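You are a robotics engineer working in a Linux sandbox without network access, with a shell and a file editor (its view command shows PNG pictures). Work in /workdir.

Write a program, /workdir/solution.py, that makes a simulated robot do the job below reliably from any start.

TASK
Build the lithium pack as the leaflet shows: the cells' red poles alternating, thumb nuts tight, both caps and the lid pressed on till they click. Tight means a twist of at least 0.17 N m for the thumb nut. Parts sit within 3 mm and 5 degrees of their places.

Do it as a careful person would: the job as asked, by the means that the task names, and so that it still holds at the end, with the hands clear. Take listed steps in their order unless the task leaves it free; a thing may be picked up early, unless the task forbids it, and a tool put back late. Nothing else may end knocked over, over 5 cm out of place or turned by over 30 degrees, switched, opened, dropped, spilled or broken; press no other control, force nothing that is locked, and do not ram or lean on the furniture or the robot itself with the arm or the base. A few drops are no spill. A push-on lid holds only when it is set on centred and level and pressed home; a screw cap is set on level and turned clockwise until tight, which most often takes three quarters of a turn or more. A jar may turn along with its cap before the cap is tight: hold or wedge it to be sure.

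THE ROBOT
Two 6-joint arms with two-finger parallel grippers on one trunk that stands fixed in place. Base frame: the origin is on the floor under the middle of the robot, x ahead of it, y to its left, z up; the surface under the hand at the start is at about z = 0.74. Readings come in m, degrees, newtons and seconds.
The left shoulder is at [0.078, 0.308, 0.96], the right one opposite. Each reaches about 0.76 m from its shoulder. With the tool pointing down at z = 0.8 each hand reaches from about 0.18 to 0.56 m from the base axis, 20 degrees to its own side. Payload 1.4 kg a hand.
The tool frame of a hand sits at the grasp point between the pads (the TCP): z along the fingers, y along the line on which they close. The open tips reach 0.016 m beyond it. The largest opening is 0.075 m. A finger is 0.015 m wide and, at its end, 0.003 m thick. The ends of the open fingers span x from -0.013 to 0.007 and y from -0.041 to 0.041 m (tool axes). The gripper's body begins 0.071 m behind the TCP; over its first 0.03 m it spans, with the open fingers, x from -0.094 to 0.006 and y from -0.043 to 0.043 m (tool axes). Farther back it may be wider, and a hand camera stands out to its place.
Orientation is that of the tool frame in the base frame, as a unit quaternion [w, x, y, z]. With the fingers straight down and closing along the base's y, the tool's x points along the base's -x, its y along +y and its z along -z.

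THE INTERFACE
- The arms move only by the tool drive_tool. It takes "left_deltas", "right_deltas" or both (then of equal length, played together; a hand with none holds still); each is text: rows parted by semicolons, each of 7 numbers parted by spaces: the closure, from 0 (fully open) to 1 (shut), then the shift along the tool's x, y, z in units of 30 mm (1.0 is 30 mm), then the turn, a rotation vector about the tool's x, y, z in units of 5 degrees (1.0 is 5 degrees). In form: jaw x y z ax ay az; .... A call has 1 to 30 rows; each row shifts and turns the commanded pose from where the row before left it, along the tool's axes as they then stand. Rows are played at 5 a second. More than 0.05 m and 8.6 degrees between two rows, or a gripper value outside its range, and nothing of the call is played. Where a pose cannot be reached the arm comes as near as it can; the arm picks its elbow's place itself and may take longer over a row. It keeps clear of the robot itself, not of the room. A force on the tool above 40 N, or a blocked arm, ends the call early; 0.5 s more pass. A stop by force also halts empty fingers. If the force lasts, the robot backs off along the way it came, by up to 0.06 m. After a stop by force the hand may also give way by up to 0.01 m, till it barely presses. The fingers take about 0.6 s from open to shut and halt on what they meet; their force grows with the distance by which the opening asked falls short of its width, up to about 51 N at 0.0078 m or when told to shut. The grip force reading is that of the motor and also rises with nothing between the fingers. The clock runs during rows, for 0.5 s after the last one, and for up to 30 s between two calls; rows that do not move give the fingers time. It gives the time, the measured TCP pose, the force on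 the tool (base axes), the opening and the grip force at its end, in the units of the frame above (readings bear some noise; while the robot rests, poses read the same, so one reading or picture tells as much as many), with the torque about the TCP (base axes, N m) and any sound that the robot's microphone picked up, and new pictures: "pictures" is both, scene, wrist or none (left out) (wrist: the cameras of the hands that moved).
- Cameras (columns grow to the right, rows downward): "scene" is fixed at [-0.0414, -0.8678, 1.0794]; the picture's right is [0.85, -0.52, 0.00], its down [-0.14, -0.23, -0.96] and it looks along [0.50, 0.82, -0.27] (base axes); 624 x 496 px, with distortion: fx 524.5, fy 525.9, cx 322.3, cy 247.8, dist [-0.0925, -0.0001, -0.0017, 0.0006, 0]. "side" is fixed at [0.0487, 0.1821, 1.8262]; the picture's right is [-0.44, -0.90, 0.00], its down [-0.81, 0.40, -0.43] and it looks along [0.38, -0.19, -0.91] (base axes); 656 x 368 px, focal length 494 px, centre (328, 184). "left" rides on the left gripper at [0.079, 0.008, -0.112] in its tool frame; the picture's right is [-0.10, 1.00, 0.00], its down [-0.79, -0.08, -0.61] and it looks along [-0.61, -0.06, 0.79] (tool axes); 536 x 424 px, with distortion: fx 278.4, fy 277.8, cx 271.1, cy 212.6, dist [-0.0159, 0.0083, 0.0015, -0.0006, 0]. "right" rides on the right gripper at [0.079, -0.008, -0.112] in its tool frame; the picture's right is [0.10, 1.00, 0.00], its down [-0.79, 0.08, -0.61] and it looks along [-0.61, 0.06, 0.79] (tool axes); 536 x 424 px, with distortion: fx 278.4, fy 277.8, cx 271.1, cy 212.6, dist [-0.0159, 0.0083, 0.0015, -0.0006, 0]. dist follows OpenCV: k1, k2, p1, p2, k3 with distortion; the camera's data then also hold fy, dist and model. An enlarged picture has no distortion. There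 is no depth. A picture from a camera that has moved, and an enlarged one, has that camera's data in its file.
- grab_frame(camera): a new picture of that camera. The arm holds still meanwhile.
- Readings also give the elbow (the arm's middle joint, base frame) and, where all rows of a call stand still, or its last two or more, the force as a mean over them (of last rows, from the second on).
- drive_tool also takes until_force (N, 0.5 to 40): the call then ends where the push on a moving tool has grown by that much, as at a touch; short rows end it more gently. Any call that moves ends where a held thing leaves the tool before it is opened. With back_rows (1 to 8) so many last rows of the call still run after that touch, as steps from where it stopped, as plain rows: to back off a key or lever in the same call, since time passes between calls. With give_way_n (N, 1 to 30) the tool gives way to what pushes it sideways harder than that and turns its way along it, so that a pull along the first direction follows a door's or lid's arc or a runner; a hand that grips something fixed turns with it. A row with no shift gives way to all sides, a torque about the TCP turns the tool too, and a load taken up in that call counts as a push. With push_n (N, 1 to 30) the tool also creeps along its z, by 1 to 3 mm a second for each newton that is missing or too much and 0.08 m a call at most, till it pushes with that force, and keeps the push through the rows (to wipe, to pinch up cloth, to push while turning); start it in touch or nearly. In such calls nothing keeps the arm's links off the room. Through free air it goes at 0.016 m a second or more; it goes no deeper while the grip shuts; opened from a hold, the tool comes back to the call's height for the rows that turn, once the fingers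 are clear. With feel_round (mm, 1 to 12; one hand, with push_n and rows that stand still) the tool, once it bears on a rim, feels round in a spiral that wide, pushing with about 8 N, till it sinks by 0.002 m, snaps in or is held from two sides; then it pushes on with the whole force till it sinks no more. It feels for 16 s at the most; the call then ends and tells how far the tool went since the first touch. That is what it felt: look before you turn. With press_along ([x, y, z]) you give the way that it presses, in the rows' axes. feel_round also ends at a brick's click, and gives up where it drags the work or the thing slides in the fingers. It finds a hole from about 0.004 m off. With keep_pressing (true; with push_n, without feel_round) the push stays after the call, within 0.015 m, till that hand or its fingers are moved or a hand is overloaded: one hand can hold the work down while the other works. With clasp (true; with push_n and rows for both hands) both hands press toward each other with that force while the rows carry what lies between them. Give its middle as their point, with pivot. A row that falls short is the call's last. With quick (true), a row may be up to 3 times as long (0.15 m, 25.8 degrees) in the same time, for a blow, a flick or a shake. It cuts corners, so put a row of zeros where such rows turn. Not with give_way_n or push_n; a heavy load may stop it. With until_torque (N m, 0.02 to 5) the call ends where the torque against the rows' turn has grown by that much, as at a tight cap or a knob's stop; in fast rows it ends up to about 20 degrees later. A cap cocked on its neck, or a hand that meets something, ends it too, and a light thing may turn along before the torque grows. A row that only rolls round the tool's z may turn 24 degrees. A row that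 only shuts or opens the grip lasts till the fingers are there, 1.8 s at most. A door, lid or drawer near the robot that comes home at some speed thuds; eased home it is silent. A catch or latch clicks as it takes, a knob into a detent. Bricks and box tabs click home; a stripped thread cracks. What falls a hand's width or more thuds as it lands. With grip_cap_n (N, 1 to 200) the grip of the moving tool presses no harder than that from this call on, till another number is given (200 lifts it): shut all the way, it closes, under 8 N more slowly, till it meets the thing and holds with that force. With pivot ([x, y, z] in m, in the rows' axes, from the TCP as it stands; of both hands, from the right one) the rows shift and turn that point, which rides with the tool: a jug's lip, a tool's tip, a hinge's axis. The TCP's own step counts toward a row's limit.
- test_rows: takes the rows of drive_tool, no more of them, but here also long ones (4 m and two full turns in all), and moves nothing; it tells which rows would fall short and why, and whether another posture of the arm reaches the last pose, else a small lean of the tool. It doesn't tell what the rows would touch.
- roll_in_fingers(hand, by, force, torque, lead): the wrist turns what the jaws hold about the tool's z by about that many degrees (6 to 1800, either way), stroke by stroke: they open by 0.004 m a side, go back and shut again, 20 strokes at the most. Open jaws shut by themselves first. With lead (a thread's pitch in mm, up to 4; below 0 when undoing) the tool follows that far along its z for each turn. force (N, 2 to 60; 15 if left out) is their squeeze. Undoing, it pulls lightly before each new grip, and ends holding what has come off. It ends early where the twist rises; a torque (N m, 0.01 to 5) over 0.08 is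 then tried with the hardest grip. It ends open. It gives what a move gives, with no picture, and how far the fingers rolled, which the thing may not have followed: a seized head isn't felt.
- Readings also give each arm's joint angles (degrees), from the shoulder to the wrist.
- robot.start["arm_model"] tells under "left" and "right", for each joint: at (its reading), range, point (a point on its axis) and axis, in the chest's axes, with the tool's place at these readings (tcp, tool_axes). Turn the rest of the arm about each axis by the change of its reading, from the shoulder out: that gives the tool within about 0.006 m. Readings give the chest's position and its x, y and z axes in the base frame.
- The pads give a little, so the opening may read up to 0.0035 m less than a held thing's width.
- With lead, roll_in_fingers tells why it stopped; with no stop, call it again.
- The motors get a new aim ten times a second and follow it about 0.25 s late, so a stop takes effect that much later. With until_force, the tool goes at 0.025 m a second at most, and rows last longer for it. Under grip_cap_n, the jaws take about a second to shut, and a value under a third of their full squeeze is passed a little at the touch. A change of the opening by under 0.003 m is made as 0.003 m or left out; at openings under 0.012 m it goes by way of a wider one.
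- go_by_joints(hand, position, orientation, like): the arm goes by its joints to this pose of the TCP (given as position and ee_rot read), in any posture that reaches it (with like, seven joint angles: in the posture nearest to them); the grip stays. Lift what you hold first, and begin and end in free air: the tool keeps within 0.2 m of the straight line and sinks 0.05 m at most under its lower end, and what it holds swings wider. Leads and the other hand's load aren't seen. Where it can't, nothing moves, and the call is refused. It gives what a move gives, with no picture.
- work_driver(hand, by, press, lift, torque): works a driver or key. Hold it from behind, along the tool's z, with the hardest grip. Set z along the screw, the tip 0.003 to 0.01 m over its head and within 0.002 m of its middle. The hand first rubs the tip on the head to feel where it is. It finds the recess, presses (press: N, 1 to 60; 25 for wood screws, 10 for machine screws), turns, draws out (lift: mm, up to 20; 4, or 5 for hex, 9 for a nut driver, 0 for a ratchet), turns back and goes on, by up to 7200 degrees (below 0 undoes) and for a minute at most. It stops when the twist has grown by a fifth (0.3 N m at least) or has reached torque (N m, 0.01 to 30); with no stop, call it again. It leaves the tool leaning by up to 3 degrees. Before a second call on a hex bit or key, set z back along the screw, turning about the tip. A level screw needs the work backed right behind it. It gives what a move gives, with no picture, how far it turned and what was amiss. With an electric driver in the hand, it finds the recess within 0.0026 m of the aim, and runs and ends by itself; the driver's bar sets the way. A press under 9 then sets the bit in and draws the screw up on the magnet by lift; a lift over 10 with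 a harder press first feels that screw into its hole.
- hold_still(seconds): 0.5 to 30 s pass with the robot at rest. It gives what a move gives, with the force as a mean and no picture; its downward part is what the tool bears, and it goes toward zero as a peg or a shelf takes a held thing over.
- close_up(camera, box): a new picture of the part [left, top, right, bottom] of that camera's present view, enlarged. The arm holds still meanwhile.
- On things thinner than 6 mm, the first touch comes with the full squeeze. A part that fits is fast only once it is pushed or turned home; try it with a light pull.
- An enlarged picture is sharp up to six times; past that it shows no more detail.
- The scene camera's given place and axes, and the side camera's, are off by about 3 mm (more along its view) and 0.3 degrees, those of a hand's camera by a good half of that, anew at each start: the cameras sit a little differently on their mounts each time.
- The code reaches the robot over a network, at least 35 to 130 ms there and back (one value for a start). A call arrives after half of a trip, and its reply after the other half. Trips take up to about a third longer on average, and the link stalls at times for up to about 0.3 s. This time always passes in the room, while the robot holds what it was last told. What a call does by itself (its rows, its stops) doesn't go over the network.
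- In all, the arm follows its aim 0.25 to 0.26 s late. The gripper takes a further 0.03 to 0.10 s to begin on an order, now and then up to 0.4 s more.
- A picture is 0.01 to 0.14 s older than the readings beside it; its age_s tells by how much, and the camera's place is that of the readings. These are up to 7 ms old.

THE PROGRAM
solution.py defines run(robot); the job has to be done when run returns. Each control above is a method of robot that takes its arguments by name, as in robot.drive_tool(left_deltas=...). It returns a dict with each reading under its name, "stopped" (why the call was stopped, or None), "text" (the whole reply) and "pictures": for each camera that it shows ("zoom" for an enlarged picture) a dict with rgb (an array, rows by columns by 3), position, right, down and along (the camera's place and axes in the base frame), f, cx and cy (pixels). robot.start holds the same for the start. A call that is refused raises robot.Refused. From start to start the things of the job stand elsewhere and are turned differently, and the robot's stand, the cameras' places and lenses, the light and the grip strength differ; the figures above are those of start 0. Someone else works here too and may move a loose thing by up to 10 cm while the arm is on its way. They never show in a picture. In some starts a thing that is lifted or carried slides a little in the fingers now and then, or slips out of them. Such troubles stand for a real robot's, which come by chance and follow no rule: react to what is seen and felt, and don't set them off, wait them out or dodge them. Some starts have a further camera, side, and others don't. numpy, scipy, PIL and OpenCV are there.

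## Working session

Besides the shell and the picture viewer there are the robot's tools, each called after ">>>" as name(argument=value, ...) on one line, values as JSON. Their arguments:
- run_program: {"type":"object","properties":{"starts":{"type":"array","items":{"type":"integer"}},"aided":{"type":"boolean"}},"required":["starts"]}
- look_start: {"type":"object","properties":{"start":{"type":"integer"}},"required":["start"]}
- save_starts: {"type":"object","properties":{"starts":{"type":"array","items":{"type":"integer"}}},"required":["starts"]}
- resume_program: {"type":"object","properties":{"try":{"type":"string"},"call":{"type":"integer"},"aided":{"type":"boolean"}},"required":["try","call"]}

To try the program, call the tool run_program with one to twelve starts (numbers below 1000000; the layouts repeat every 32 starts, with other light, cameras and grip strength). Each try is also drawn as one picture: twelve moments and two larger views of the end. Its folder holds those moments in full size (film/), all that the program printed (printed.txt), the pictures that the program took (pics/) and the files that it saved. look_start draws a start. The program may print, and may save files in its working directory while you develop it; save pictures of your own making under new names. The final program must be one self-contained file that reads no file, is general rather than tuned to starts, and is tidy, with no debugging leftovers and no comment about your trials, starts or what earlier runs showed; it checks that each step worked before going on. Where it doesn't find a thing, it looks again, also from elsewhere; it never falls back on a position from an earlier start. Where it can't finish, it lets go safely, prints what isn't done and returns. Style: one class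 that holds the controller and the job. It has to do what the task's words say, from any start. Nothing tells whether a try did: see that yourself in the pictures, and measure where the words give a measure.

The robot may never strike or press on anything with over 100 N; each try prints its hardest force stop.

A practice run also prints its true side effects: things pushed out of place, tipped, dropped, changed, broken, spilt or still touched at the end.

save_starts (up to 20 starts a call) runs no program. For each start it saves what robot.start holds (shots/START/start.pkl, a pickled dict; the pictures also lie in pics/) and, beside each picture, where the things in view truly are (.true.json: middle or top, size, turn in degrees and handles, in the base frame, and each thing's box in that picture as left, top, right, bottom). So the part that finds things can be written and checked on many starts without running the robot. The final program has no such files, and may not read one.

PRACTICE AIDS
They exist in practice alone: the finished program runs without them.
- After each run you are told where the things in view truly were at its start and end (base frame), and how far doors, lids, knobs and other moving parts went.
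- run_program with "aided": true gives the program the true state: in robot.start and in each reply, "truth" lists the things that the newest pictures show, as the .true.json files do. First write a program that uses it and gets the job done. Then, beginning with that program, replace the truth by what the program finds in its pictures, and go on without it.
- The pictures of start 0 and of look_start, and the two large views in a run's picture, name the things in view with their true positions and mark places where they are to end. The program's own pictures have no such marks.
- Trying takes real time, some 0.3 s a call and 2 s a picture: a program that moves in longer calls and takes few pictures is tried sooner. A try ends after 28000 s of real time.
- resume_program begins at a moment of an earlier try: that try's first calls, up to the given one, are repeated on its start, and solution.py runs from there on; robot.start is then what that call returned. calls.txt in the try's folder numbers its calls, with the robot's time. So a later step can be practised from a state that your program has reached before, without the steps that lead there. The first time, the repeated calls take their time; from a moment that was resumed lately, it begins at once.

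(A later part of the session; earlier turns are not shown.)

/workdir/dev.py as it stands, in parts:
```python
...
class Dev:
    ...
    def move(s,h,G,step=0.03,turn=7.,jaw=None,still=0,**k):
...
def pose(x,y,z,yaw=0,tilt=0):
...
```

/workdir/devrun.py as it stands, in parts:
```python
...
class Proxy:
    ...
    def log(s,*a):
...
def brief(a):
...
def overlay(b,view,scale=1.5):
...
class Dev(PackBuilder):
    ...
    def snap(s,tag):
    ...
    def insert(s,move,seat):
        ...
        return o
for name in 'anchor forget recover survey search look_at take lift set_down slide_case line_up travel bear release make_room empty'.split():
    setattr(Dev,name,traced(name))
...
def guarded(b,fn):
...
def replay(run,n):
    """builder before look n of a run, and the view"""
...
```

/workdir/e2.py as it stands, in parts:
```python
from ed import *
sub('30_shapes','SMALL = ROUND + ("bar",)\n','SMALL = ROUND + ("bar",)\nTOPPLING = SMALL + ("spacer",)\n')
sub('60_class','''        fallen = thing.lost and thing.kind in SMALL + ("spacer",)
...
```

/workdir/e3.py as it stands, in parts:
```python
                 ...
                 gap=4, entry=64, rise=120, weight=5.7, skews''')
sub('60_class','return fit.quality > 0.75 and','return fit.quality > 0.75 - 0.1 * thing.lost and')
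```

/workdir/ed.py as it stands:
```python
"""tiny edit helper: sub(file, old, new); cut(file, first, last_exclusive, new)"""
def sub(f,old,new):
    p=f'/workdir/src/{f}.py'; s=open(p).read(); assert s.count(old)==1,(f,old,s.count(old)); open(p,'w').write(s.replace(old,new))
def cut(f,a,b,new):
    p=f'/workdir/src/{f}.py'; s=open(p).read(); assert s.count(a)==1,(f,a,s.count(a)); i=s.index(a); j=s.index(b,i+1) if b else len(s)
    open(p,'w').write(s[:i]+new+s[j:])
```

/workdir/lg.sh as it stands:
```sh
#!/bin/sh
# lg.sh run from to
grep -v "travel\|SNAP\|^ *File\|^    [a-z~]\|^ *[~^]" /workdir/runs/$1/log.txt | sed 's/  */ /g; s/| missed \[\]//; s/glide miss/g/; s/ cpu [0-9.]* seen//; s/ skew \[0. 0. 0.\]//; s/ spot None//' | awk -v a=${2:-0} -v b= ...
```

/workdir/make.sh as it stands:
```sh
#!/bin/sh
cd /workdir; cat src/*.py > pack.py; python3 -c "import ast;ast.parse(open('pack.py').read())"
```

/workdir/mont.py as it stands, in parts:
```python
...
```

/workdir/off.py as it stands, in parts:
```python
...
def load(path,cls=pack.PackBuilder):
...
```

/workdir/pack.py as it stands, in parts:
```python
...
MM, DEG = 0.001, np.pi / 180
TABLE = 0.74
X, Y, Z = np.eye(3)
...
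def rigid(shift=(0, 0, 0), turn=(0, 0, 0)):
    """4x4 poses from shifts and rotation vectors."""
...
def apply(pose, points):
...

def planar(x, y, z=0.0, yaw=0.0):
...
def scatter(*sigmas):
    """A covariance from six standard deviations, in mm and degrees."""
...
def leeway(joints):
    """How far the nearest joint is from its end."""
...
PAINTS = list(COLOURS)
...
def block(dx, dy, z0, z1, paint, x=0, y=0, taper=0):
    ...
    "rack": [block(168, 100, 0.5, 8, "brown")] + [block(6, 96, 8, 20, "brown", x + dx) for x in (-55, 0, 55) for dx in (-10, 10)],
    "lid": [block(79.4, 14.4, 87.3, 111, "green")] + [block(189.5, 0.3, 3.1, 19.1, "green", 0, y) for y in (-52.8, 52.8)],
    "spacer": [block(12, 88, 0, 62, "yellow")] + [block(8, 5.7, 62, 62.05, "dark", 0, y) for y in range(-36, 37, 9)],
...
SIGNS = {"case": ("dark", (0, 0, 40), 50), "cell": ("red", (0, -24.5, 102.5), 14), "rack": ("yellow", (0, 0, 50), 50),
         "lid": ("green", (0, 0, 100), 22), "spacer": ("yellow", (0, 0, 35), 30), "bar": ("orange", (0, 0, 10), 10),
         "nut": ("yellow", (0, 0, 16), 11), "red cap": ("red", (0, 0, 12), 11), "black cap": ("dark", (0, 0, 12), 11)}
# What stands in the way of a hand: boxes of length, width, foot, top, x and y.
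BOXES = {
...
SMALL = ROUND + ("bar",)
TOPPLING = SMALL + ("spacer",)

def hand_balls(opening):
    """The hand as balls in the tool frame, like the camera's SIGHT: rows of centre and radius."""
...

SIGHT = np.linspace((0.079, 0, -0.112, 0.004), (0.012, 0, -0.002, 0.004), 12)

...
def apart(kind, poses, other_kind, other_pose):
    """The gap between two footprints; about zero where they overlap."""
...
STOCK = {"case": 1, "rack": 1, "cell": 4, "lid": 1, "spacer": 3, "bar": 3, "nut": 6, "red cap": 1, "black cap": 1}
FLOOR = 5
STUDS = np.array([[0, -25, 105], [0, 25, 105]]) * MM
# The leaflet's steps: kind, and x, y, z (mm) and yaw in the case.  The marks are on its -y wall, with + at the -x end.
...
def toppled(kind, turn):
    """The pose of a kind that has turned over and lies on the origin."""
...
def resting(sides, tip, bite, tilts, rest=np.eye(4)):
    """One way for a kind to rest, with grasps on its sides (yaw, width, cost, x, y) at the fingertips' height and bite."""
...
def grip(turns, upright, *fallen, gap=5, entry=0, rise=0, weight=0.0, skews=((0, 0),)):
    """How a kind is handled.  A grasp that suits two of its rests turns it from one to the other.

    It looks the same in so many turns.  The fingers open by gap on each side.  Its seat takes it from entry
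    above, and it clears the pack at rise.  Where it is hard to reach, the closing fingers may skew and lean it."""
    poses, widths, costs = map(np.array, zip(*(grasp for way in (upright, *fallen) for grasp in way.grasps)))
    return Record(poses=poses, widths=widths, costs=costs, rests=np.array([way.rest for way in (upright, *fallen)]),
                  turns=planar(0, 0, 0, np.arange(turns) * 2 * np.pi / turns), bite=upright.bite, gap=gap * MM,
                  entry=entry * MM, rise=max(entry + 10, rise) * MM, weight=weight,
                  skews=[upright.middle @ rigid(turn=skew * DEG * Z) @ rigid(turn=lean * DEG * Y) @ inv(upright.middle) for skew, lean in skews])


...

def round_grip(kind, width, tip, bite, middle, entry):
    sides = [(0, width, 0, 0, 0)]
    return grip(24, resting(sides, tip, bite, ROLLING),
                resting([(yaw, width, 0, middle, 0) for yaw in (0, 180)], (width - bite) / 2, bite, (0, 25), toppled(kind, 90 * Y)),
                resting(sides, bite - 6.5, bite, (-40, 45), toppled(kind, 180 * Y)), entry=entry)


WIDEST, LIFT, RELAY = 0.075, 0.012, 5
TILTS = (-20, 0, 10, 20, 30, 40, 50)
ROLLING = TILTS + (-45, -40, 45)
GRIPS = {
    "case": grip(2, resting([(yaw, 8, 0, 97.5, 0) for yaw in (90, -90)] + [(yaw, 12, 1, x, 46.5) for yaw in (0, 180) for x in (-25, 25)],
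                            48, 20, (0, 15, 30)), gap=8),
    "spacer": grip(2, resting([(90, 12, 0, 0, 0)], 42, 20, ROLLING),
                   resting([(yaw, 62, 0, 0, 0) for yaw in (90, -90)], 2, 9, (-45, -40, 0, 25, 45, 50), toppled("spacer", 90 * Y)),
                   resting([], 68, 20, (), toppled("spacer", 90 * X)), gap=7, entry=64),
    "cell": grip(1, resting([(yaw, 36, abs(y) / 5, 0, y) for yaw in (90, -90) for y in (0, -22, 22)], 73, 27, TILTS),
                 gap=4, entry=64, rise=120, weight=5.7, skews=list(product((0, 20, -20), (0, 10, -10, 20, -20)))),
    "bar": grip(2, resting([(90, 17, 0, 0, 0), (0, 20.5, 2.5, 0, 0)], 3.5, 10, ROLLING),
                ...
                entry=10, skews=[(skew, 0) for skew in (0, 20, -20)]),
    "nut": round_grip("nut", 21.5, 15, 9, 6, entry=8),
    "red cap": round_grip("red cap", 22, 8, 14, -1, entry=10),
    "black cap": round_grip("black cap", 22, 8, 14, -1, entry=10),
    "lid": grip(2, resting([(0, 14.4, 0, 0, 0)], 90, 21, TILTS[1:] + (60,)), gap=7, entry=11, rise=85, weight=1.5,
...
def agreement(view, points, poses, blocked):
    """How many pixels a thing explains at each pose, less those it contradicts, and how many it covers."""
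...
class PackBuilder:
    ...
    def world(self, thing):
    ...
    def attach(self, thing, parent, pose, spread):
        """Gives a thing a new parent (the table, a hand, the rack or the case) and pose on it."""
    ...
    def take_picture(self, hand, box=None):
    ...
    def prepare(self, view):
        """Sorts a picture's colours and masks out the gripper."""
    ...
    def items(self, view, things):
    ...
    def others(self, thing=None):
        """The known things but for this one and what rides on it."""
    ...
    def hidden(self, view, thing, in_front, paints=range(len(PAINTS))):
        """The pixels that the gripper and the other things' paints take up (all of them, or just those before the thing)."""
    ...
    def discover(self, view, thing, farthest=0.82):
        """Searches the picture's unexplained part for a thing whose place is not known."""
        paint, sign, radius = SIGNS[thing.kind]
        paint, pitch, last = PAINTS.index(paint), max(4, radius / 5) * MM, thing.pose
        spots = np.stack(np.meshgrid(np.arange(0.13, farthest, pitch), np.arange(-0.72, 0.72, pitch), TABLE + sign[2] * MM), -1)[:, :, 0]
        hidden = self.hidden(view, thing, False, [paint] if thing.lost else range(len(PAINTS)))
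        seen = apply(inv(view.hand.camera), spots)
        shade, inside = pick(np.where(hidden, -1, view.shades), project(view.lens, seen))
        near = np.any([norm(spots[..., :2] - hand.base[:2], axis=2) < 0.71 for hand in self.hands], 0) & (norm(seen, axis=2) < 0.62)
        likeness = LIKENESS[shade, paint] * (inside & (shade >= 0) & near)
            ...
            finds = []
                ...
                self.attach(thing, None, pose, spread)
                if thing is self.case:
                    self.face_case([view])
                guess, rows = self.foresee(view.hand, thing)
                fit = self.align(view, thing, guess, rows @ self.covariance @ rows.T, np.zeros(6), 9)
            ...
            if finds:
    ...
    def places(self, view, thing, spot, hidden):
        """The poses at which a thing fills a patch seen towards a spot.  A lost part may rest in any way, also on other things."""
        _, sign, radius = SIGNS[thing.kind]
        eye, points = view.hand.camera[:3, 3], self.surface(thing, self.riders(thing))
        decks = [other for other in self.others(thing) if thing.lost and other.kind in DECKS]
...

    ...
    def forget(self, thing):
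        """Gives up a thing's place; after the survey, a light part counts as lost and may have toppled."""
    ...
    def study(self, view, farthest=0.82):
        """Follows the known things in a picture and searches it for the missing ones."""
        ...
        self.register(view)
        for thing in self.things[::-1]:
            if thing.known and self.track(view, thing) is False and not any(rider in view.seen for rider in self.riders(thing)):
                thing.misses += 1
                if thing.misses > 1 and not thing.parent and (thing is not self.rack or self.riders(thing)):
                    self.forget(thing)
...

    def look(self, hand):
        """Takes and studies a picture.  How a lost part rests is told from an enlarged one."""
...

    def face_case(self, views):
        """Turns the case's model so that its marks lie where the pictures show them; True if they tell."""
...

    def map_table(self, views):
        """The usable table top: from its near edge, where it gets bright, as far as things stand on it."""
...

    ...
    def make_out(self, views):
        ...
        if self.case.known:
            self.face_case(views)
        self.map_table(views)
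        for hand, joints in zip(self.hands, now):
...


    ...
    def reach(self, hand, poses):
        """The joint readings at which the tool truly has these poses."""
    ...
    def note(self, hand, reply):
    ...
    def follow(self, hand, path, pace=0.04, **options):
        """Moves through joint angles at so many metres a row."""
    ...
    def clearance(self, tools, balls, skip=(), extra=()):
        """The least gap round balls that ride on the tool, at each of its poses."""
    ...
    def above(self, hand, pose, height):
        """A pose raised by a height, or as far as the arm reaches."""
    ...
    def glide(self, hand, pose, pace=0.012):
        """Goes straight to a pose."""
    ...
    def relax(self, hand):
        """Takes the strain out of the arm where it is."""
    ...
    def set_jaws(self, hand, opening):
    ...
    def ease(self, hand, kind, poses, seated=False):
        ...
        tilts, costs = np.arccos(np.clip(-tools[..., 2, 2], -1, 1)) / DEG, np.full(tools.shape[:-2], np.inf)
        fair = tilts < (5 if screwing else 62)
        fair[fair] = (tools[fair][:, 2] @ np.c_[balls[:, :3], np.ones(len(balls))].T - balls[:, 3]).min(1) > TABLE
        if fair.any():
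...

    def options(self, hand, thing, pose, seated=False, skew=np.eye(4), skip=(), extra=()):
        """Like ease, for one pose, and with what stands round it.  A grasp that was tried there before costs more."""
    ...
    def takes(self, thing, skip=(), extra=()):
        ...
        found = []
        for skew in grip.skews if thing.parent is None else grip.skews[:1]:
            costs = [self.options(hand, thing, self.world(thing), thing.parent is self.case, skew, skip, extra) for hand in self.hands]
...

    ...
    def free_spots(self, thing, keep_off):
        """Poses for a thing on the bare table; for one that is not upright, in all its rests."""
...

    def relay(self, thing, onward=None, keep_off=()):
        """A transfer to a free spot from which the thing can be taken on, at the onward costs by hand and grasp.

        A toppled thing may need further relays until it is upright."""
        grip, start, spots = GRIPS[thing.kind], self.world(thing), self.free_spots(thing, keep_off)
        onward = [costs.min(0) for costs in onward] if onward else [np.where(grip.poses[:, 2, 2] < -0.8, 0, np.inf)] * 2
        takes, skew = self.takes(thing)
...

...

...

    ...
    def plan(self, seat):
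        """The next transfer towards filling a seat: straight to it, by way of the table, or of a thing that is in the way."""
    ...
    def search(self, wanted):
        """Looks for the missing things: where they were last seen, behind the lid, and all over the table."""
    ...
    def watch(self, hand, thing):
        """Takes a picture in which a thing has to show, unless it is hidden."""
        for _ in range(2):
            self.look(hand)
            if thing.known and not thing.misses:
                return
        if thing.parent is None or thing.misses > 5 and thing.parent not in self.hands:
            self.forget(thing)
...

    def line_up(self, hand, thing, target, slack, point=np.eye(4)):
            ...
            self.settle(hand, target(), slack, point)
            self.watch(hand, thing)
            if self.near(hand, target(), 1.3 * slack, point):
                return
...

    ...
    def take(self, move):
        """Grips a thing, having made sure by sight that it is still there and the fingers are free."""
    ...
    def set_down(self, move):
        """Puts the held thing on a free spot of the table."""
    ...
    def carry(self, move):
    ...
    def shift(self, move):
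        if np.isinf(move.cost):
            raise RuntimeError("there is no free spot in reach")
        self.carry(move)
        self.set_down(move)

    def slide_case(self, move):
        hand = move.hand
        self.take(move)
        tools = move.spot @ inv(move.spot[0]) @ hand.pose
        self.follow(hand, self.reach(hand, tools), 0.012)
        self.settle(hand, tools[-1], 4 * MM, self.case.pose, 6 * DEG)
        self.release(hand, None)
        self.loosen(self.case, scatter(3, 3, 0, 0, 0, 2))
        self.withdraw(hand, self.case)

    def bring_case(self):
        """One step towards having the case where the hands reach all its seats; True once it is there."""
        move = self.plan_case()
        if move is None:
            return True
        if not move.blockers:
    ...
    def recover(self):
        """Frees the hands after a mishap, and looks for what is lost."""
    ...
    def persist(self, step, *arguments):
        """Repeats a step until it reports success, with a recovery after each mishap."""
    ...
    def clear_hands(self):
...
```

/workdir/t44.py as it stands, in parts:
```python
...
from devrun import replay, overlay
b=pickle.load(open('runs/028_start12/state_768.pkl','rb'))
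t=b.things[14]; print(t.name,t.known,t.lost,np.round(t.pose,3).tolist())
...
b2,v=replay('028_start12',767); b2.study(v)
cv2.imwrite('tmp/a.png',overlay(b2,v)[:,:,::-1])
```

```bash
cd /workdir; cp -r src src_v2; cat > e4.py <<'EOF'
from ed import *
# lid: handle only
sub('30_shapes','''[block(79.4, 14.4, 87.3, 111, "green")] + [block(189.5, 0.3, 3.1, 19.1, "green", 0, y) for y in (-52.8, 52.8)],''','''[block(79.4, 14.4, 87.3, 111, "green")],''')
sub('30_shapes','''# What stands in the way''','''LOST_SIGNS = SIGNS | {"cell": ("blue", (0, 0, 50), 40)}
# What stands in the way''')
sub('30_shapes','TOPPLING = SMALL + ("spacer",)','TOPPLING = SMALL + ("spacer", "cell")')
# grasps
sub('35_job','''def round_grip(kind, width, tip, bite, middle, entry):
    sides = [(0, width, 0, 0, 0)]
    return grip(24, resting(sides, tip, bite, ROLLING),
                resting([(yaw, width, 0, middle, 0) for yaw in (0, 180)], (width - bite) / 2, bite, (0, 25), toppled(kind, 90 * Y)),
                resting(sides, bite - 6.5, bite, (-40, 45), toppled(kind, 180 * Y)), entry=entry)
''','''def round_grip(kind, width, length, tip, bite, middle, entry):
    sides, lying = [(0, width, 0, 0, 0)], toppled(kind, 90 * Y)
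    return grip(24, resting(sides, tip, bite, ROLLING),
                resting([(yaw, width, 0, middle, 0) for yaw in (0, 180)], (width - bite) / 2, bite, (0, 25), lying),
                resting([(yaw, length, 1, 0, 0) for yaw in (90, -90)], 4, 13, (0,), lying),
                resting(sides, bite - 6.5, bite, (-40, 45), toppled(kind, 180 * Y)), entry=entry)


def fallen_cell():
    """A cell on its edge is gripped as usual.  Lying flat it is too wide for the fingers, which hinge it up by its studs."""
    for flip in planar(0, 0, 0, np.array([0, np.pi])):
        on_edge, flat = toppled("cell", 90 * X) @ flip, toppled("cell", 90 * Y) @ flip
        yield resting([(yaw, 36, 1, 0, 0) for yaw in (90, -90)], 53, 27, (0, 25), on_edge)
        yield resting([(0, STUD_SPAN, 0, 53.6, 0)], 12, 12, (0,), flat)
        yield resting([(180, STUD_SPAN, 0, 57.5, 0)], 8, 12, (48,), flat)


def lies_flat(poses):
    return abs(poses[..., 2, 0]) > 0.7
''')
sub('35_job','''    return Record(poses=poses, widths=widths, costs=costs, rests=np.array([way.rest for way in (upright, *fallen)]),
''','''    rests = {way.rest.tobytes(): way.rest for way in (upright, *fallen)}
    return Record(poses=poses, widths=widths, costs=costs, rests=np.array(list(rests.values())), hinged=widths == STUD_SPAN * MM,
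''')
sub('35_job','FLOOR = 5\n','FLOOR, STUD_SPAN = 5, 56\n')
sub('35_job','''for y in (0, -22, 22)], 73, 27, TILTS),
''','''for y in (0, -22, 22)], 73, 27, ROLLING), *fallen_cell(),
''')
sub('35_job','round_grip("nut", 21.5, 15','round_grip("nut", 21.5, 23.5, 15')
sub('35_job','round_grip("red cap", 22, 8','round_grip("red cap", 22, 22, 8')
sub('35_job','round_grip("black cap", 22, 8','round_grip("black cap", 22, 22, 8')
# seeing
sub('60_class','''        paint, sign, radius = SIGNS[thing.kind]
''','''        paint, sign, radius = (LOST_SIGNS if thing.lost else SIGNS)[thing.kind]
''')
sub('60_class','''        _, sign, radius = SIGNS[thing.kind]
''','''        _, sign, radius = (LOST_SIGNS if thing.lost else SIGNS)[thing.kind]
''')
sub('60_class','''                if thing is self.case:
                    self.face_case([view])
''','''                if thing.kind in ("case", "cell"):
                    self.face(thing, [view])
''')
sub('60_class','''            self.face_case(views)
''','''            self.face(self.case, views)
''')
cut('60_class','    def face_case(self, views):','    def map_table','''    def face(self, thing, views):
        """Turns the model of the case or of a cell so that its red marks lie where the pictures show them."""
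        marks, votes = self.skins[thing.kind][self.skins[thing.kind][:, 7] == PAINTS.index("red")], np.zeros(2)
        for view in views:
            self.prepare(view)
            both = inv(view.hand.camera) @ thing.pose @ planar(0, 0, 0, np.array([0, np.pi]))
            votes += agreement(view, marks, both, self.hidden(view, thing, True))[0]
        if votes[1] > votes[0] + 15:
            thing.pose = thing.pose @ planar(0, 0, 0, np.pi)
            self.covariance[thing.columns] *= np.tile([-1, -1, 1], 2)[:, None]
            self.covariance[:, thing.columns] *= np.tile([-1, -1, 1], 2)

''')
sub('60_class','''        for thing in self.things[::-1]:
            if thing.known and self.track''','''        for thing in self.things[::-1]:
            if thing.known and thing.kind in SMALL and not thing.parent and self.clearance(thing.pose[None], CORE, [thing])[0] < -0.004:
                self.forget(thing)
            if thing.known and self.track''')
sub('30_shapes','''SIGHT = np''','''CORE = np.array([[0, 0, 0.011, 0]])
SIGHT = np''')
# planning
sub('75_plan','''        fair = tilts < (5 if screwing else 62)
''','''        fair = (tilts < (5 if screwing else 62)) & (~grip.hinged | lies_flat(poses)[..., None, None])
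''')
sub('75_plan','grip.skews if thing.parent is None else','grip.skews if thing.parent is None and thing.pose[2, 2] > 0.9 else')
sub('75_plan','''    def relay(self, thing, onward=None, keep_off=()):
''','''    def uprising(self, cell):
        """A move that hinges a flat cell up on its bottom edge, which may slide along meanwhile; the tool does not turn."""
        grip, start, angles = GRIPS["cell"], cell.pose, np.arange(0, 94, 7.75) * DEG
        along, moves = start[:3, 2] * [1, 1, 0], []
        edge, takes = rigid(start[:3, 3] - 0.018 * Z), [self.options(hand, cell, start)[0] for hand in self.hands]
        for slide, (hand, costs), grasp in product((0.04, 0.02, 0, 0.06, 0.09, 0.13), zip(self.hands, takes), np.flatnonzero(grip.hinged)):
            poses = rigid(np.outer(np.minimum(angles / 0.8, 1), slide * along)) @ edge @ rigid(turn=np.outer(angles, np.cross(along, Z))) @ inv(edge) @ start
            studs = apply(poses, 0.11 * Z[None])[:, 0]
            tools = rigid(studs - studs[0]) @ start @ grip.poses[grasp]
            if leeway(self.reach(hand, tools)).min() > 0 and self.clearance(tools, hand_balls(WIDEST), [cell]).min() > 0:
                crowding = sum(apart("cell", poses[-1], other.kind, self.world(other)) < 0.003 for other in self.others(cell))
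                moves.append(Record(cost=costs[grasp] + RELAY + 20 * crowding + 10 * abs(slide - 0.04), hand=hand, thing=cell, spot=poses[-1],
                                    skew=np.eye(4), grasp=grasp, take=grip.poses[grasp], tools=tools))
        return min(moves, key=by_cost, default=Record(cost=np.inf))

    def relay(self, thing, onward=None, keep_off=()):
''')
sub('75_plan','''        grip, start, spots = GRIPS[thing.kind], self.world(thing), self.free_spots(thing, keep_off)
''','''        if thing.kind == "cell" and lies_flat(self.world(thing)):
            return self.uprising(thing)
        grip, start, spots = GRIPS[thing.kind], self.world(thing), self.free_spots(thing, keep_off)
''')
# job
sub('80_job','''        self.watch(hand, thing)
        shift = twist''','''        view = self.watch(hand, thing)
        if thing.kind == "cell" and not thing.parent:
            self.face(thing, [view])
        shift = twist''')
sub('80_job','''            self.look(hand)
            if thing.known and not thing.misses:
                return
''','''            view = self.look(hand)
            if thing.known and not thing.misses:
                return view
''')
sub('80_job','''            raise RuntimeError("there is no free spot in reach")
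        self.carry(move)
        self.set_down(move)
''','''            raise RuntimeError("there is no free spot in reach")
        if GRIPS[move.thing.kind].hinged[move.grasp]:
            return self.stand_up(move)
        self.carry(move)
        self.set_down(move)

    def stand_up(self, move):
        """Hinges a flat cell up by its studs, lets go and looks how it stands."""
        hand, cell = move.hand, move.thing
        self.take(move)
        self.forget(cell)
        hand.held, cell.pose = None, move.spot
        self.follow(hand, self.reach(hand, move.tools @ inv(move.tools[0]) @ hand.pose), 0.01)
        self.relax(hand)
        self.set_jaws(hand, WIDEST)
        self.glide(hand, self.above(hand, hand.pose, 0.03))
        self.look(hand)
        self.search([cell])
''')
EOF
python3 e4.py; ./make.sh; python3 - <<'EOF'
from t45 import *
np.set_printoptions(precision=3)
print({k:(len(g.poses),len(g.rests)) for k,g in GRIPS.items()})
for n in (269,):
    b,v=replay('028_start11',n); t=b.things[5]; t.lost=True; t0=time.time(); b.study(v); print(time.time()-t0,t.known,t.pose)
    cv2.imwrite('tmp/a.png',overlay(b,v)[:,:,::-1])
    t0=time.time(); m=b.plan(b.seats[6]); print(time.time()-t0, devrun.brief(m) if m else None)
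b=pickle.load(open('runs/028_start12/state_768.pkl','rb')); m=b.plan(b.seats[15]); print(devrun.brief(m) if m else None)
EOF
```

```text
{'case': (18, 1), 'spacer': (22, 3), 'cell': (72, 5), 'bar': (26, 2), 'nut': (18, 3), 'red cap': (18, 3), 'black cap': (18, 3), 'lid': (7, 1)}
1.233018398284912 True [[-0.    -0.957  0.291  0.293]
 [-0.     0.291  0.957  0.189]
 [-1.    -0.    -0.     0.758]
 [ 0.     0.     0.     1.   ]]
0.057882070541381836 [left cell 5 tilt 90 g64 cost 5.0 skew [0. 0. 0.] spot [0.3, 0.21]]
[left nut 14 tilt 0 g14 cost 20.0 skew [0. 0. 0.] spot [0.343, -0.136]]
```

View /workdir/tmp/a.png

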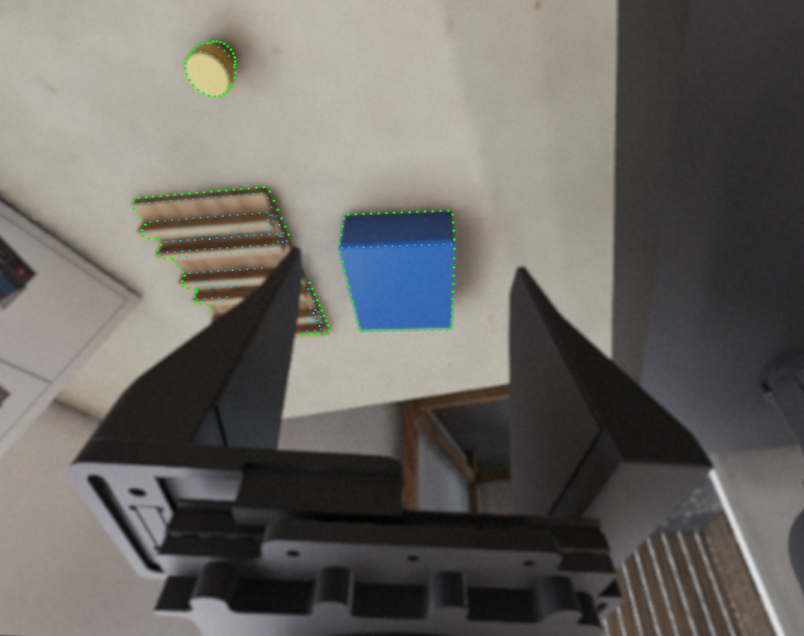

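```bash
cd /workdir; sed -i "s/'anchor forget recover/'stand_up anchor forget recover/" devrun.py; sed -n 262,268p runs/028_start11/calls.txt | cut -c1-120; cat > solution.py <<'EOF'
import sys; sys.path.insert(0,'/workdir')
import devrun
def run(robot):
    b=devrun.start(robot,'/workdir/runs/028_start11/state_263.pkl'); b.robot.n=264
    h=b.hands[1]; b.note(h,robot.start); h.wanted=h.joints; h.adrift=True
    def go():
        b.recover(); b.persist(b.fill,b.seats[6]); b.clear_hands()
    devrun.guarded(b,go)
EOF
```

```text
262 343.7 s grab_frame
263 344.0 s close_up
264 348.2 s drive_tool
265 349.1 s drive_tool
266 350.4 s drive_tool
267 351.1 s go_by_joints
268 353.1 s drive_tool
```

>>> resume_program(try="028_start11", call=264)

```text
start 11: the program ran to its end; ended at 734 s after 237 calls; force stops 0; side effects: none; picture: runs/029_start11/film.png
truly, at the start (base frame, m): cell case middle [0.404, -0.115, 0.774], turned -116.0 degrees; lithium cell middle [0.198, 0.176, 0.798], turned 159.0 degrees; lithium cell middle [0.295, 0.229, 0.798], turned -17.0 degrees; lithium cell middle [0.399, 0.351, 0.798], turned -59.0 degrees; lithium cell middle [0.258, 0.072, 0.798], turned 135.0 degrees; air spacer middle [0.442, 0.258, 0.779], turned -101.0 degrees; air spacer middle [0.432, 0.204, 0.779], turned -101.0 degrees; air spacer middle [0.422, 0.15, 0.779], turned -101.0 degrees; bus bar middle [0.31, -0.413, 0.747], turned -177.0 degrees; bus bar middle [0.355, -0.562, 0.747], turned 67.0 degrees; bus bar middle [0.24, -0.546, 0.747], turned 105.0 degrees; thumb nut middle [0.348, 0.06, 0.752], turned -61.0 degrees; thumb nut middle [0.293, -0.617, 0.752], turned 25.0 degrees; thumb nut middle [0.398, -0.276, 0.752], turned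 64.0 degrees; thumb nut middle [0.207, -0.192, 0.752], turned -143.0 degrees; thumb nut middle [0.228, -0.261, 0.752], turned -84.0 degrees
truly, at the end (base frame, m): cell case middle [0.404, -0.115, 0.774], turned -116.0 degrees; lithium cell middle [0.234, 0.042, 0.758], turned 63.0 degrees; lithium cell middle [0.393, -0.136, 0.803], turned -116.0 degrees; lithium cell middle [0.436, -0.048, 0.803], turned -116.0 degrees; lithium cell middle [0.415, -0.092, 0.803], turned 64.0 degrees; air spacer middle [0.381, -0.16, 0.776], turned -116.0 degrees; air spacer middle [0.403, -0.115, 0.776], turned -116.0 degrees; air spacer middle [0.425, -0.07, 0.776], turned -116.0 degrees; bus bar middle [0.31, -0.413, 0.747], turned -177.0 degrees; bus bar middle [0.355, -0.562, 0.747], turned 67.0 degrees; bus bar middle [0.24, -0.546, 0.747], turned 105.0 degrees; thumb nut middle [0.348, 0.06, 0.752], turned -61.0 degrees; thumb nut middle [0.293, -0.617, 0.752], turned 25.0 degrees; thumb nut middle [0.398, -0.276, 0.752], turned 64.0 degrees; thumb nut middle [0.207, -0.192, 0.752], turned -143.0 degrees; thumb nut middle [0.228, -0.261, 0.752], turned -84.0 degrees
tion.py", line 7, in go
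    b.recover(); b.persist(b.fill,b.seats[6]); b.clear_hands()
                 ~~~~~~~~~^^^^^^^^^^^^^^^^^^^
  File "/workdir/pack.py", line 1760, in persist
    raise RuntimeError(trouble or "a part is missing or out of reach")
RuntimeError: things have moved round the cell
```

```bash
cd /workdir; ./lg.sh 029_start11 264 345 170 | grep -v "look_at\|jaws 75"
```

```text
 264 348.2 recover
 264 348.2 empty right
 265 349.2 forget cell 5
 265 349.2 search 
 266 350.4 anchor right
 270 353.2 forget cell 5
 270 353.2 look right nut13 rack1 cell5 | missed ['black cap 20'] 
 273 359.0 look right | missed ['black cap 20'] 
 277 364.4 forget black cap 20
 277 364.4 look right nut13 cell5 rack1 blackcap20 | missed ['black cap 20'] 
 281 371.0 forget black cap 20
 281 371.0 look right cell3 blackcap20 | missed ['black cap 20'] 
 284 375.8 look right lid6 | missed ['black cap 20'] 
 287 380.3 look right nut17 lid6 | missed ['black cap 20'] 
 290 384.8 look right nut17 nut15 lid6 case0 | missed ['black cap 20'] 
 294 389.0 forget black cap 20
 294 389.0 look right cell4 cell3 cell2 case0 blackcap20 | missed ['spacer 9', 'black cap 20'] 
 297 394.2 look right nut13 cell5 cell3 rack1 | missed ['spacer 9', 'black cap 20'] 
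 301 403.7 look left rack1 | missed ['spacer 9', 'black cap 20'] 
 305 410.0 look right nut18 bar12 bar11 lid6 | missed ['spacer 9', 'black cap 20'] 
 308 416.3 look right redcap19 nut17 nut16 nut15 nut14 bar10 spacer9 case0 | missed ['black cap 20'] 
 311 420.2 look right nut14 spacer9 cell4 cell3 cell2 case0 | missed ['black cap 20'] 
 314 424.0 look right nut13 spacer7 cell5 cell3 | missed ['rack 1', 'black cap 20'] 
 318 434.0 look left nut16 nut14 cell5 rack1 | missed ['black cap 20'] 
 318 434.0 fill cell at (75, 0)
 318 434.0 stand_up [left cell 5 tilt 90 g64 cost 5.0 spot [0.301, 0.21]]
 318 434.0 take [left cell 5 tilt 90 g64 cost 5.0 spot [0.301, 0.21]]
 319 435.9 jaws 64.0 -> 63.8 0.0
 321 440.1 look left cell5 rack1 | missed ['black cap 20'] 
 321 440.1 line_up left cell 5 0.0015
 322 441.9 g [-0. -2.1 0.4] [-0. -0.1 0.2] F [0.5 1.1 1.6] z 61.2
 323 442.6 g [-0.8 -0.9 -0.8] [ 0.1 -0.1 -0. ] F [ 3.4 0.2 -1.7] z 60.0
 324 442.6 look left cell5 rack1 | missed ['black cap 20'] 
 325 444.6 g [ 0.4 -0.6 0.7] [ 0.2 -0.1 -0.1] F [0.2 0.2 0.5] z 28.5
 325 444.6 line_up left cell 5 0.0012
 326 444.6 look left cell5 | missed ['black cap 20'] 
 327 446.8 jaws 0.0 -> 54.8 53.0
 327 446.8 forget cell 5
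 328 451.8 bear left 0
 331 455.1 g [-1.9 0.2 -0.2] [-0.6 0. -0.1] F [ 0.5 0.4 -1. ] z 144.0
 333 455.1 forget cell 5
 333 455.1 look left rack1 cell5 | missed ['black cap 20'] 
 333 455.1 search 
 333 455.1 fill cell at (75, 0)
 333 455.1 stand_up [left cell 5 tilt 90 g64 cost 5.0 spot [0.295, 0.213]]
 333 455.1 take [left cell 5 tilt 90 g64 cost 5.0 spot [0.295, 0.213]]
 334 457.2 jaws 64.0 -> 64.0 0.2
 336 463.2 look left nut13 cell5 | missed ['black cap 20'] 
 336 463.2 line_up left cell 5 0.0015
 337 465.5 g [ 0.7 -2.3 2.6] [ 0.1 -0.3 -0. ] F [-2.7 4. 0.4] z 63.8
 338 466.5 g [-0. -0.8 0.5] [-0.1 -0.1 -0. ] F [0.7 0.8 2.9] z 61.7
 339 466.5 look left nut13 cell5 | missed ['black cap 20'] 
 340 468.6 g [-1.2 0.6 0.8] [-0.1 -0. -0.2] F [-0.4 0.1 0.8] z 29.0
 340 468.6 line_up left cell 5 0.0012
 341 469.4 g [-1.3 0.7 -0.4] [ 0.1 0.1 -0.2] F [-1. 1.1 0.1] z 27.8
 342 470.2 g [-0. -0.5 0.6] [0. 0. 0.4] F [-1. 1.9 0.2] z 28.8
 343 470.2 look left cell5 | missed ['black cap 20'] 
 344 472.5 jaws 0.0 -> 0.0 40.1
 345 473.7 jaws 64.0 -> 63.8 0.0
```

```bash
cd /workdir; ./lg.sh 029_start11 345 501 150 | grep -v "look_at\|jaws 75\| g \|line_up\|forget\|search" | cut -c1-120 | head -70; grep -n "328\|329\|330" runs/029_start11/log.txt | head; python3 mont.py tmp/a.png 2 1 runs/029_start11/ov/0324.jpg runs/029_start11/ov/0326.jpg runs/029_start11/ov/0333.jpg runs/029_start11/ov/0343.jpg
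```

```text
 345 473.7 jaws 64.0 -> 63.8 0.0
 346 475.2 TROUBLE the fingers missed the cell
 346 475.2 recover
 350 486.1 look right cell3 | missed ['black cap 20'] 
 353 488.9 look right cell3 cell2 | missed ['black cap 20'] 
 356 493.4 look right nut17 lid6 | missed ['black cap 20'] 
 359 498.3 look right nut18 bar12 bar11 lid6 | missed ['black cap 20'] 
 363 506.2 look right redcap19 nut17 nut16 nut15 nut14 bar10 blackcap20 | missed ['black cap 20'] 
 366 509.9 look right nut14 spacer9 spacer8 spacer7 cell5 cell4 cell3 cell2 rack1 case0 | missed ['black cap 20'] 
 371 521.6 look left nut17 cell3 cell2 rack1 case0 blackcap20 | missed ['black cap 20'] 
 372 523.0 anchor left
 375 528.2 look left | missed ['black cap 20'] 
 380 534.9 look right redcap19 nut18 nut15 bar12 bar11 bar10 blackcap20  
 380 534.9 fill cell at (75, 0)
 380 534.9 stand_up [left cell 5 tilt 90 g64 cost 7.0 spot [0.295, 0.212]]
 380 534.9 take [left cell 5 tilt 90 g64 cost 7.0 spot [0.295, 0.212]]
 382 538.6 jaws 64.0 -> 63.8 0.0
 384 544.0 look left nut13 cell5  
 390 548.6 look left nut13 cell5  
 395 552.5 look left cell5  
 396 554.1 jaws 0.0 -> 0.0 39.2
 397 555.3 jaws 64.0 -> 64.0 0.1
 398 556.9 TROUBLE the fingers missed the cell
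 398 556.9 recover
 398 556.9 fill cell at (75, 0)
 398 556.9 stand_up [right cell 5 tilt -42 g65 cost 7.6 spot [0.295, 0.212]]
 398 556.9 take [right cell 5 tilt -42 g65 cost 7.6 spot [0.295, 0.212]]
 400 563.9 jaws 64.0 -> 63.6 0.1
 403 572.0 look right nut13 rack1 | missed ['cell 5'] 
 405 572.0 look right nut13 rack1 cell5  
 405 572.0 TROUBLE things have moved round the cell
 405 572.0 recover
 405 572.0 fill cell at (75, 0)
 405 572.0 stand_up [left cell 5 tilt 90 g64 cost 5.0 spot [0.285, 0.157]]
 405 572.0 take [left cell 5 tilt 90 g64 cost 5.0 spot [0.285, 0.157]]
 408 582.5 jaws 64.0 -> 64.0 0.1
 410 585.7 look left cell5 rack1  
 412 586.9 look left cell5 rack1  
 414 588.5 look left cell5  
 415 590.2 jaws 0.0 -> 54.8 53.2
 416 595.4 bear left 0
 421 598.9 look left rack1 cell5  
 421 598.9 fill cell at (75, 0)
 421 598.9 stand_up [left cell 5 tilt 90 g64 cost 5.0 spot [0.292, 0.166]]
 421 598.9 take [left cell 5 tilt 90 g64 cost 5.0 spot [0.292, 0.166]]
 422 601.2 jaws 64.0 -> 64.0 0.0
 424 607.5 look left nut13 spacer7 cell5 case0  
 426 608.8 look left nut13 cell5 case0  
 427 610.5 ! drive_tool {} None ["left hand out of reach, approached as far as the arm can: row 4 (row 4: the arm would 
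 427 610.5 anchor left
 431 612.8 look left nut13 cell5  
 432 614.2 jaws 0.0 -> 0.0 40.8
 433 615.4 jaws 64.0 -> 63.6 0.0
 434 616.9 TROUBLE the fingers missed the cell
 434 616.9 recover
 434 616.9 fill cell at (75, 0)
 434 616.9 stand_up [left cell 5 tilt 90 g64 cost 7.0 spot [0.293, 0.165]]
 434 616.9 take [left cell 5 tilt 90 g64 cost 7.0 spot [0.293, 0.165]]
 435 617.8 jaws 64.0 -> 63.6 0.0
 437 618.8 look left nut13 spacer7 cell5 case0  
 440 620.9 look left nut13 cell5 case0  
 442 622.5 look left nut13 cell5  
 443 623.9 jaws 0.0 -> 0.0 40.5
 444 625.1 jaws 64.0 -> 64.0 0.1
 445 626.7 TROUBLE the fingers missed the cell
 445 626.7 recover
 445 626.7 fill cell at (75, 0)
 445 626.7 stand_up [right cell 5 tilt -42 g65 cost 7.6 spot [0.293, 0.164]]
 445 626.7 take [right cell 5 tilt -42 g65 cost 7.6 spot [0.293, 0.164]]
 447 633.8 jaws 64.0 -> 63.6 0.0
89: 328  451.8      bear left 0
90: 330  453.6      jaws 75.0 -> 74.8 0.1
```

View /workdir/tmp/a.png

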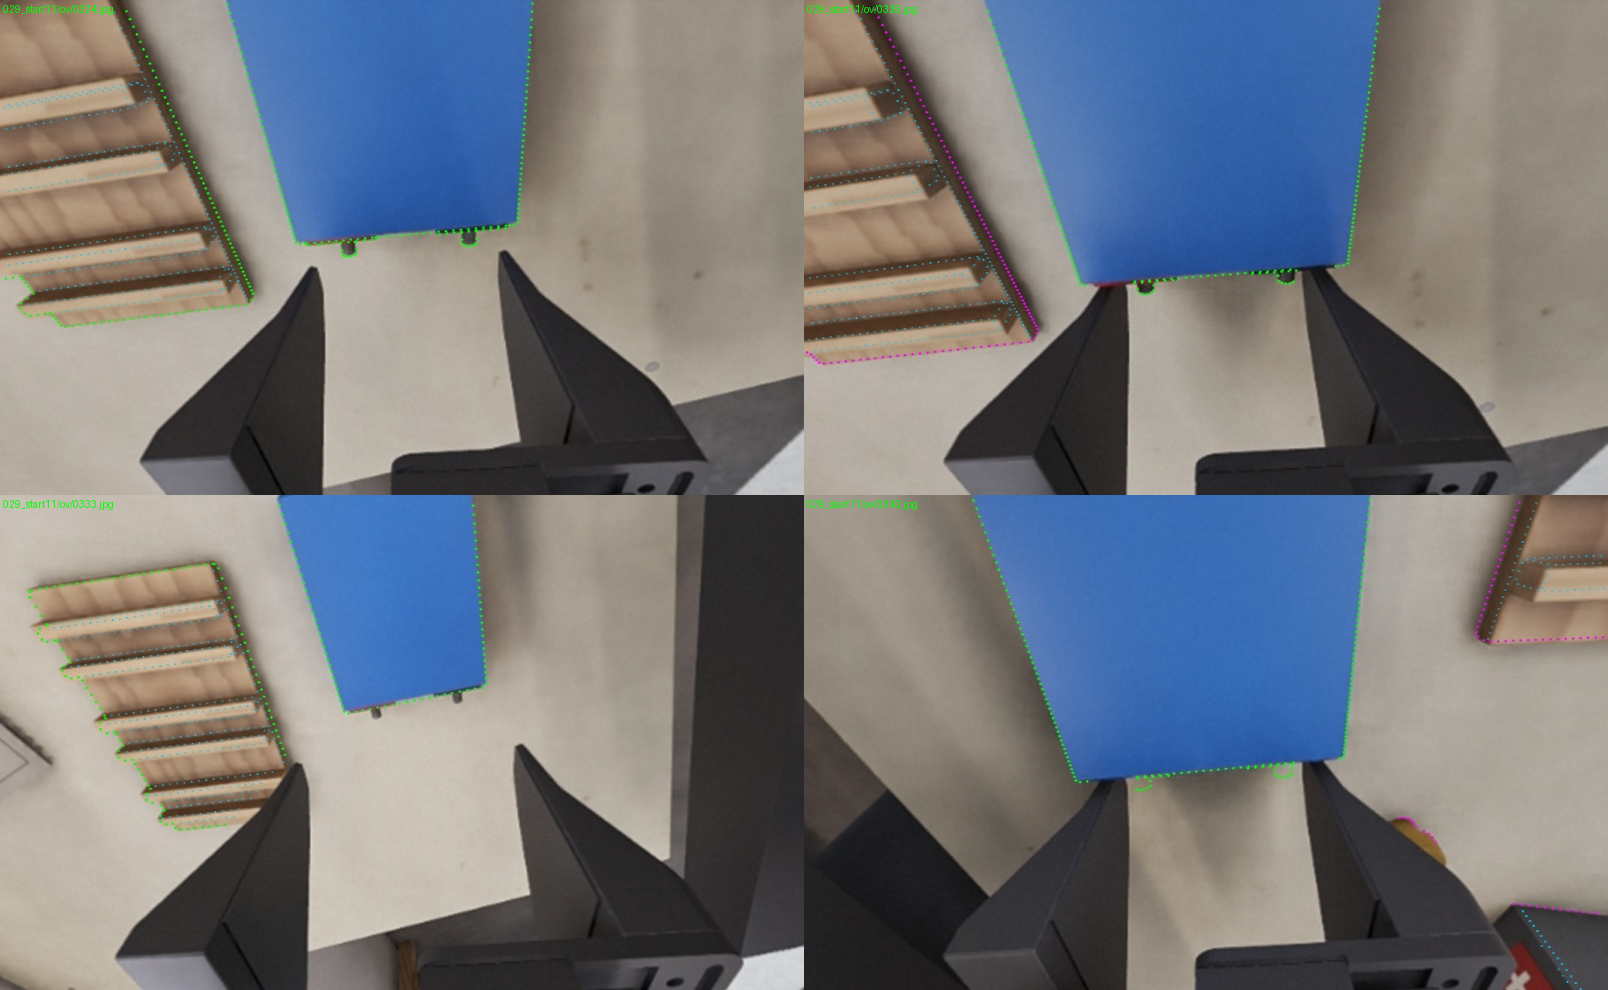

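```bash
cd /workdir
cat > solution.py <<'EOF'
import sys; sys.path.insert(0,'/workdir')
import devrun
from devrun import *
def run(robot):
    b=devrun.start(robot,'/workdir/runs/028_start11/state_263.pkl'); b.robot.n=264
    h=b.hands[1]; b.note(h,robot.start); h.wanted=h.joints; h.adrift=True
    c=b.things[20]; c.pose=planar(0.186,-0.478,TABLE); b.attach(c,None,c.pose,scatter(3,3,0,0,0,0)); c.lost=False
    def go():
        b.recover(); m=b.plan(b.seats[6]); hand,cell=m.hand,m.thing
        b.take(m); b.pending=m; b.snap('gripped'); b.forget(cell); hand.held=None
        tools=m.tools@inv(m.tools[0])@hand.pose; ims=[]
        for k,t in enumerate(tools[1:]):
            r=b.follow(hand,b.reach(hand,t),0.01); b.robot.log(k,'open %.1f'%(hand.opening/MM),(hand.pose-tools[0])[:3,3]/MM,(t-tools[0])[:3,3]/MM,np.array(r[hand.name+'_force']))
            if k<8: ims.append(b.take_picture(hand).raw[:330,70:470])
            if hand.opening<0.03: break
        while len(ims)%4: ims.append(0*ims[0])
        cv2.imwrite('/workdir/tmp/a.png',np.vstack([np.hstack(ims[i:i+4]) for i in range(0,len(ims),4)])[:,:,::-1])
    devrun.guarded(b,go)
EOF
```

```text
(no output)
```

>>> resume_program(try="028_start11", call=264)

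```text
start 11: the program ran to its end; ended at 385 s after 38 calls; force stops 0; side effects: pack cell0 is still touched; picture: runs/030_start11/film.png
truly, at the start (base frame, m): cell case middle [0.404, -0.115, 0.774], turned -116.0 degrees; lithium cell middle [0.198, 0.176, 0.798], turned 159.0 degrees; lithium cell middle [0.295, 0.229, 0.798], turned -17.0 degrees; lithium cell middle [0.399, 0.351, 0.798], turned -59.0 degrees; lithium cell middle [0.258, 0.072, 0.798], turned 135.0 degrees; air spacer middle [0.442, 0.258, 0.779], turned -101.0 degrees; air spacer middle [0.432, 0.204, 0.779], turned -101.0 degrees; air spacer middle [0.422, 0.15, 0.779], turned -101.0 degrees; bus bar middle [0.31, -0.413, 0.747], turned -177.0 degrees; bus bar middle [0.355, -0.562, 0.747], turned 67.0 degrees; bus bar middle [0.24, -0.546, 0.747], turned 105.0 degrees; thumb nut middle [0.348, 0.06, 0.752], turned -61.0 degrees; thumb nut middle [0.293, -0.617, 0.752], turned 25.0 degrees; thumb nut middle [0.398, -0.276, 0.752], turned 64.0 degrees; thumb nut middle [0.207, -0.192, 0.752], turned -143.0 degrees; thumb nut middle [0.228, -0.261, 0.752], turned -84.0 degrees
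truly, at the end (base frame, m): cell case middle [0.404, -0.115, 0.774], turned -116.0 degrees; lithium cell middle [0.305, 0.25, 0.767], turned 89.0 degrees; lithium cell middle [0.393, -0.136, 0.803], turned -116.0 degrees; lithium cell middle [0.436, -0.048, 0.803], turned -116.0 degrees; lithium cell middle [0.415, -0.092, 0.803], turned 64.0 degrees; air spacer middle [0.381, -0.16, 0.776], turned -116.0 degrees; bus bar middle [0.31, -0.413, 0.747], turned -177.0 degrees; bus bar middle [0.355, -0.562, 0.747], turned 67.0 degrees; bus bar middle [0.24, -0.546, 0.747], turned 105.0 degrees; thumb nut middle [0.348, 0.06, 0.752], turned -61.0 degrees; thumb nut middle [0.293, -0.617, 0.752], turned 25.0 degrees; thumb nut middle [0.398, -0.276, 0.752], turned 64.0 degrees; thumb nut middle [0.207, -0.192, 0.752], turned -143.0 degrees; thumb nut middle [0.228, -0.261, 0.752], turned -84.0 degrees; thumb nut middle [0.524, -0.383, 0.752], turned 58.0 degrees; red terminal cap middle [0.35, -0.345, 0.751], turned 3.0 degrees
^
  File "/workdir/devrun.py", line 34, in f
    try: return getattr(PackBuilder,name)(s,*a,**k)
                ~~~~~~~~~~~~~~~~~~~~~~~~~^^^^^^^^^^
  File "/workdir/pack.py", line 1503, in take
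    raise RuntimeError(f"the fingers missed the {thing.kind}")
RuntimeError: the fingers missed the cell
```

```bash
cd /workdir; ./lg.sh 030_start11 264 400 170 | tail -22
```

```text
 285 372.5 g [-0.7 -1.3 1.5] [-0.2 0.6 -0.2] F [-1.8 0.2 11.6] z 29.0
 286 373.2 g [-0.6 -1.3 1.3] [-0.2 0.4 -0.1] F [ 0.2 0.1 13.2] z 28.8
 287 373.2 look left cell5  
 288 374.3 g [-0.7 -2. 1.7] [-0. 0.3 0.1] F [ 2.1 1.1 12.7] z 29.0
 289 375.0 g [-0.9 -1.2 1.3] [ 0.1 0.5 -0. ] F [ 0.3 0.3 13.2] z 28.6
 290 375.8 g [-0.9 -1.2 1.2] [ 0.1 0.5 -0. ] F [ 0.7 0. 14.8] z 28.5
 291 376.6 g [-0.9 -1.2 1.1] [-0. 0.6 -0. ] F [-1.3 0.8 14.5] z 28.4
 292 377.4 g [-0.9 -1.2 1.1] [ 0.1 0.5 -0.1] F [-2. 1. 13.] z 28.4
 293 377.4 look left cell5  
 294 378.4 g [-1. -0.9 1.2] [-0.2 0.8 -0. ] F [ 1.2 0.4 13.8] z 28.4
 295 379.2 g [-1. -0.9 0.7] [-0.1 0.7 -0.1] F [ 2.4 0.1 14.3] z 27.9
 296 380.0 g [-1.1 -1.7 0.1] [0.2 0.6 0. ] F [ 0.5 1.2 14.1] z 27.2
 297 380.7 g [-1.1 -1.7 0.1] [ 0.2 0.6 -0. ] F [ 0. 2.4 13.7] z 27.2
 298 381.5 g [-1. -1.7 -0.1] [-0.1 0.7 -0. ] F [-1.9 1.3 12.9] z 27.1
 299 381.5 look left cell5  
 300 382.8 jaws 0.0 -> 66.0 50.7
 301 384.1 jaws 64.0 -> 66.4 23.0
 302 385.4 g [ -8.9 4.3 -20.9] [-2.7 -1.5 -0.2] F [-4.6 -2.2 -4.2] z 45.1
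 302 385.4 TROUBLE the fingers missed the cell
 302 385.4 Traceback (most recent call last):
RuntimeError: the fingers missed the cell
```

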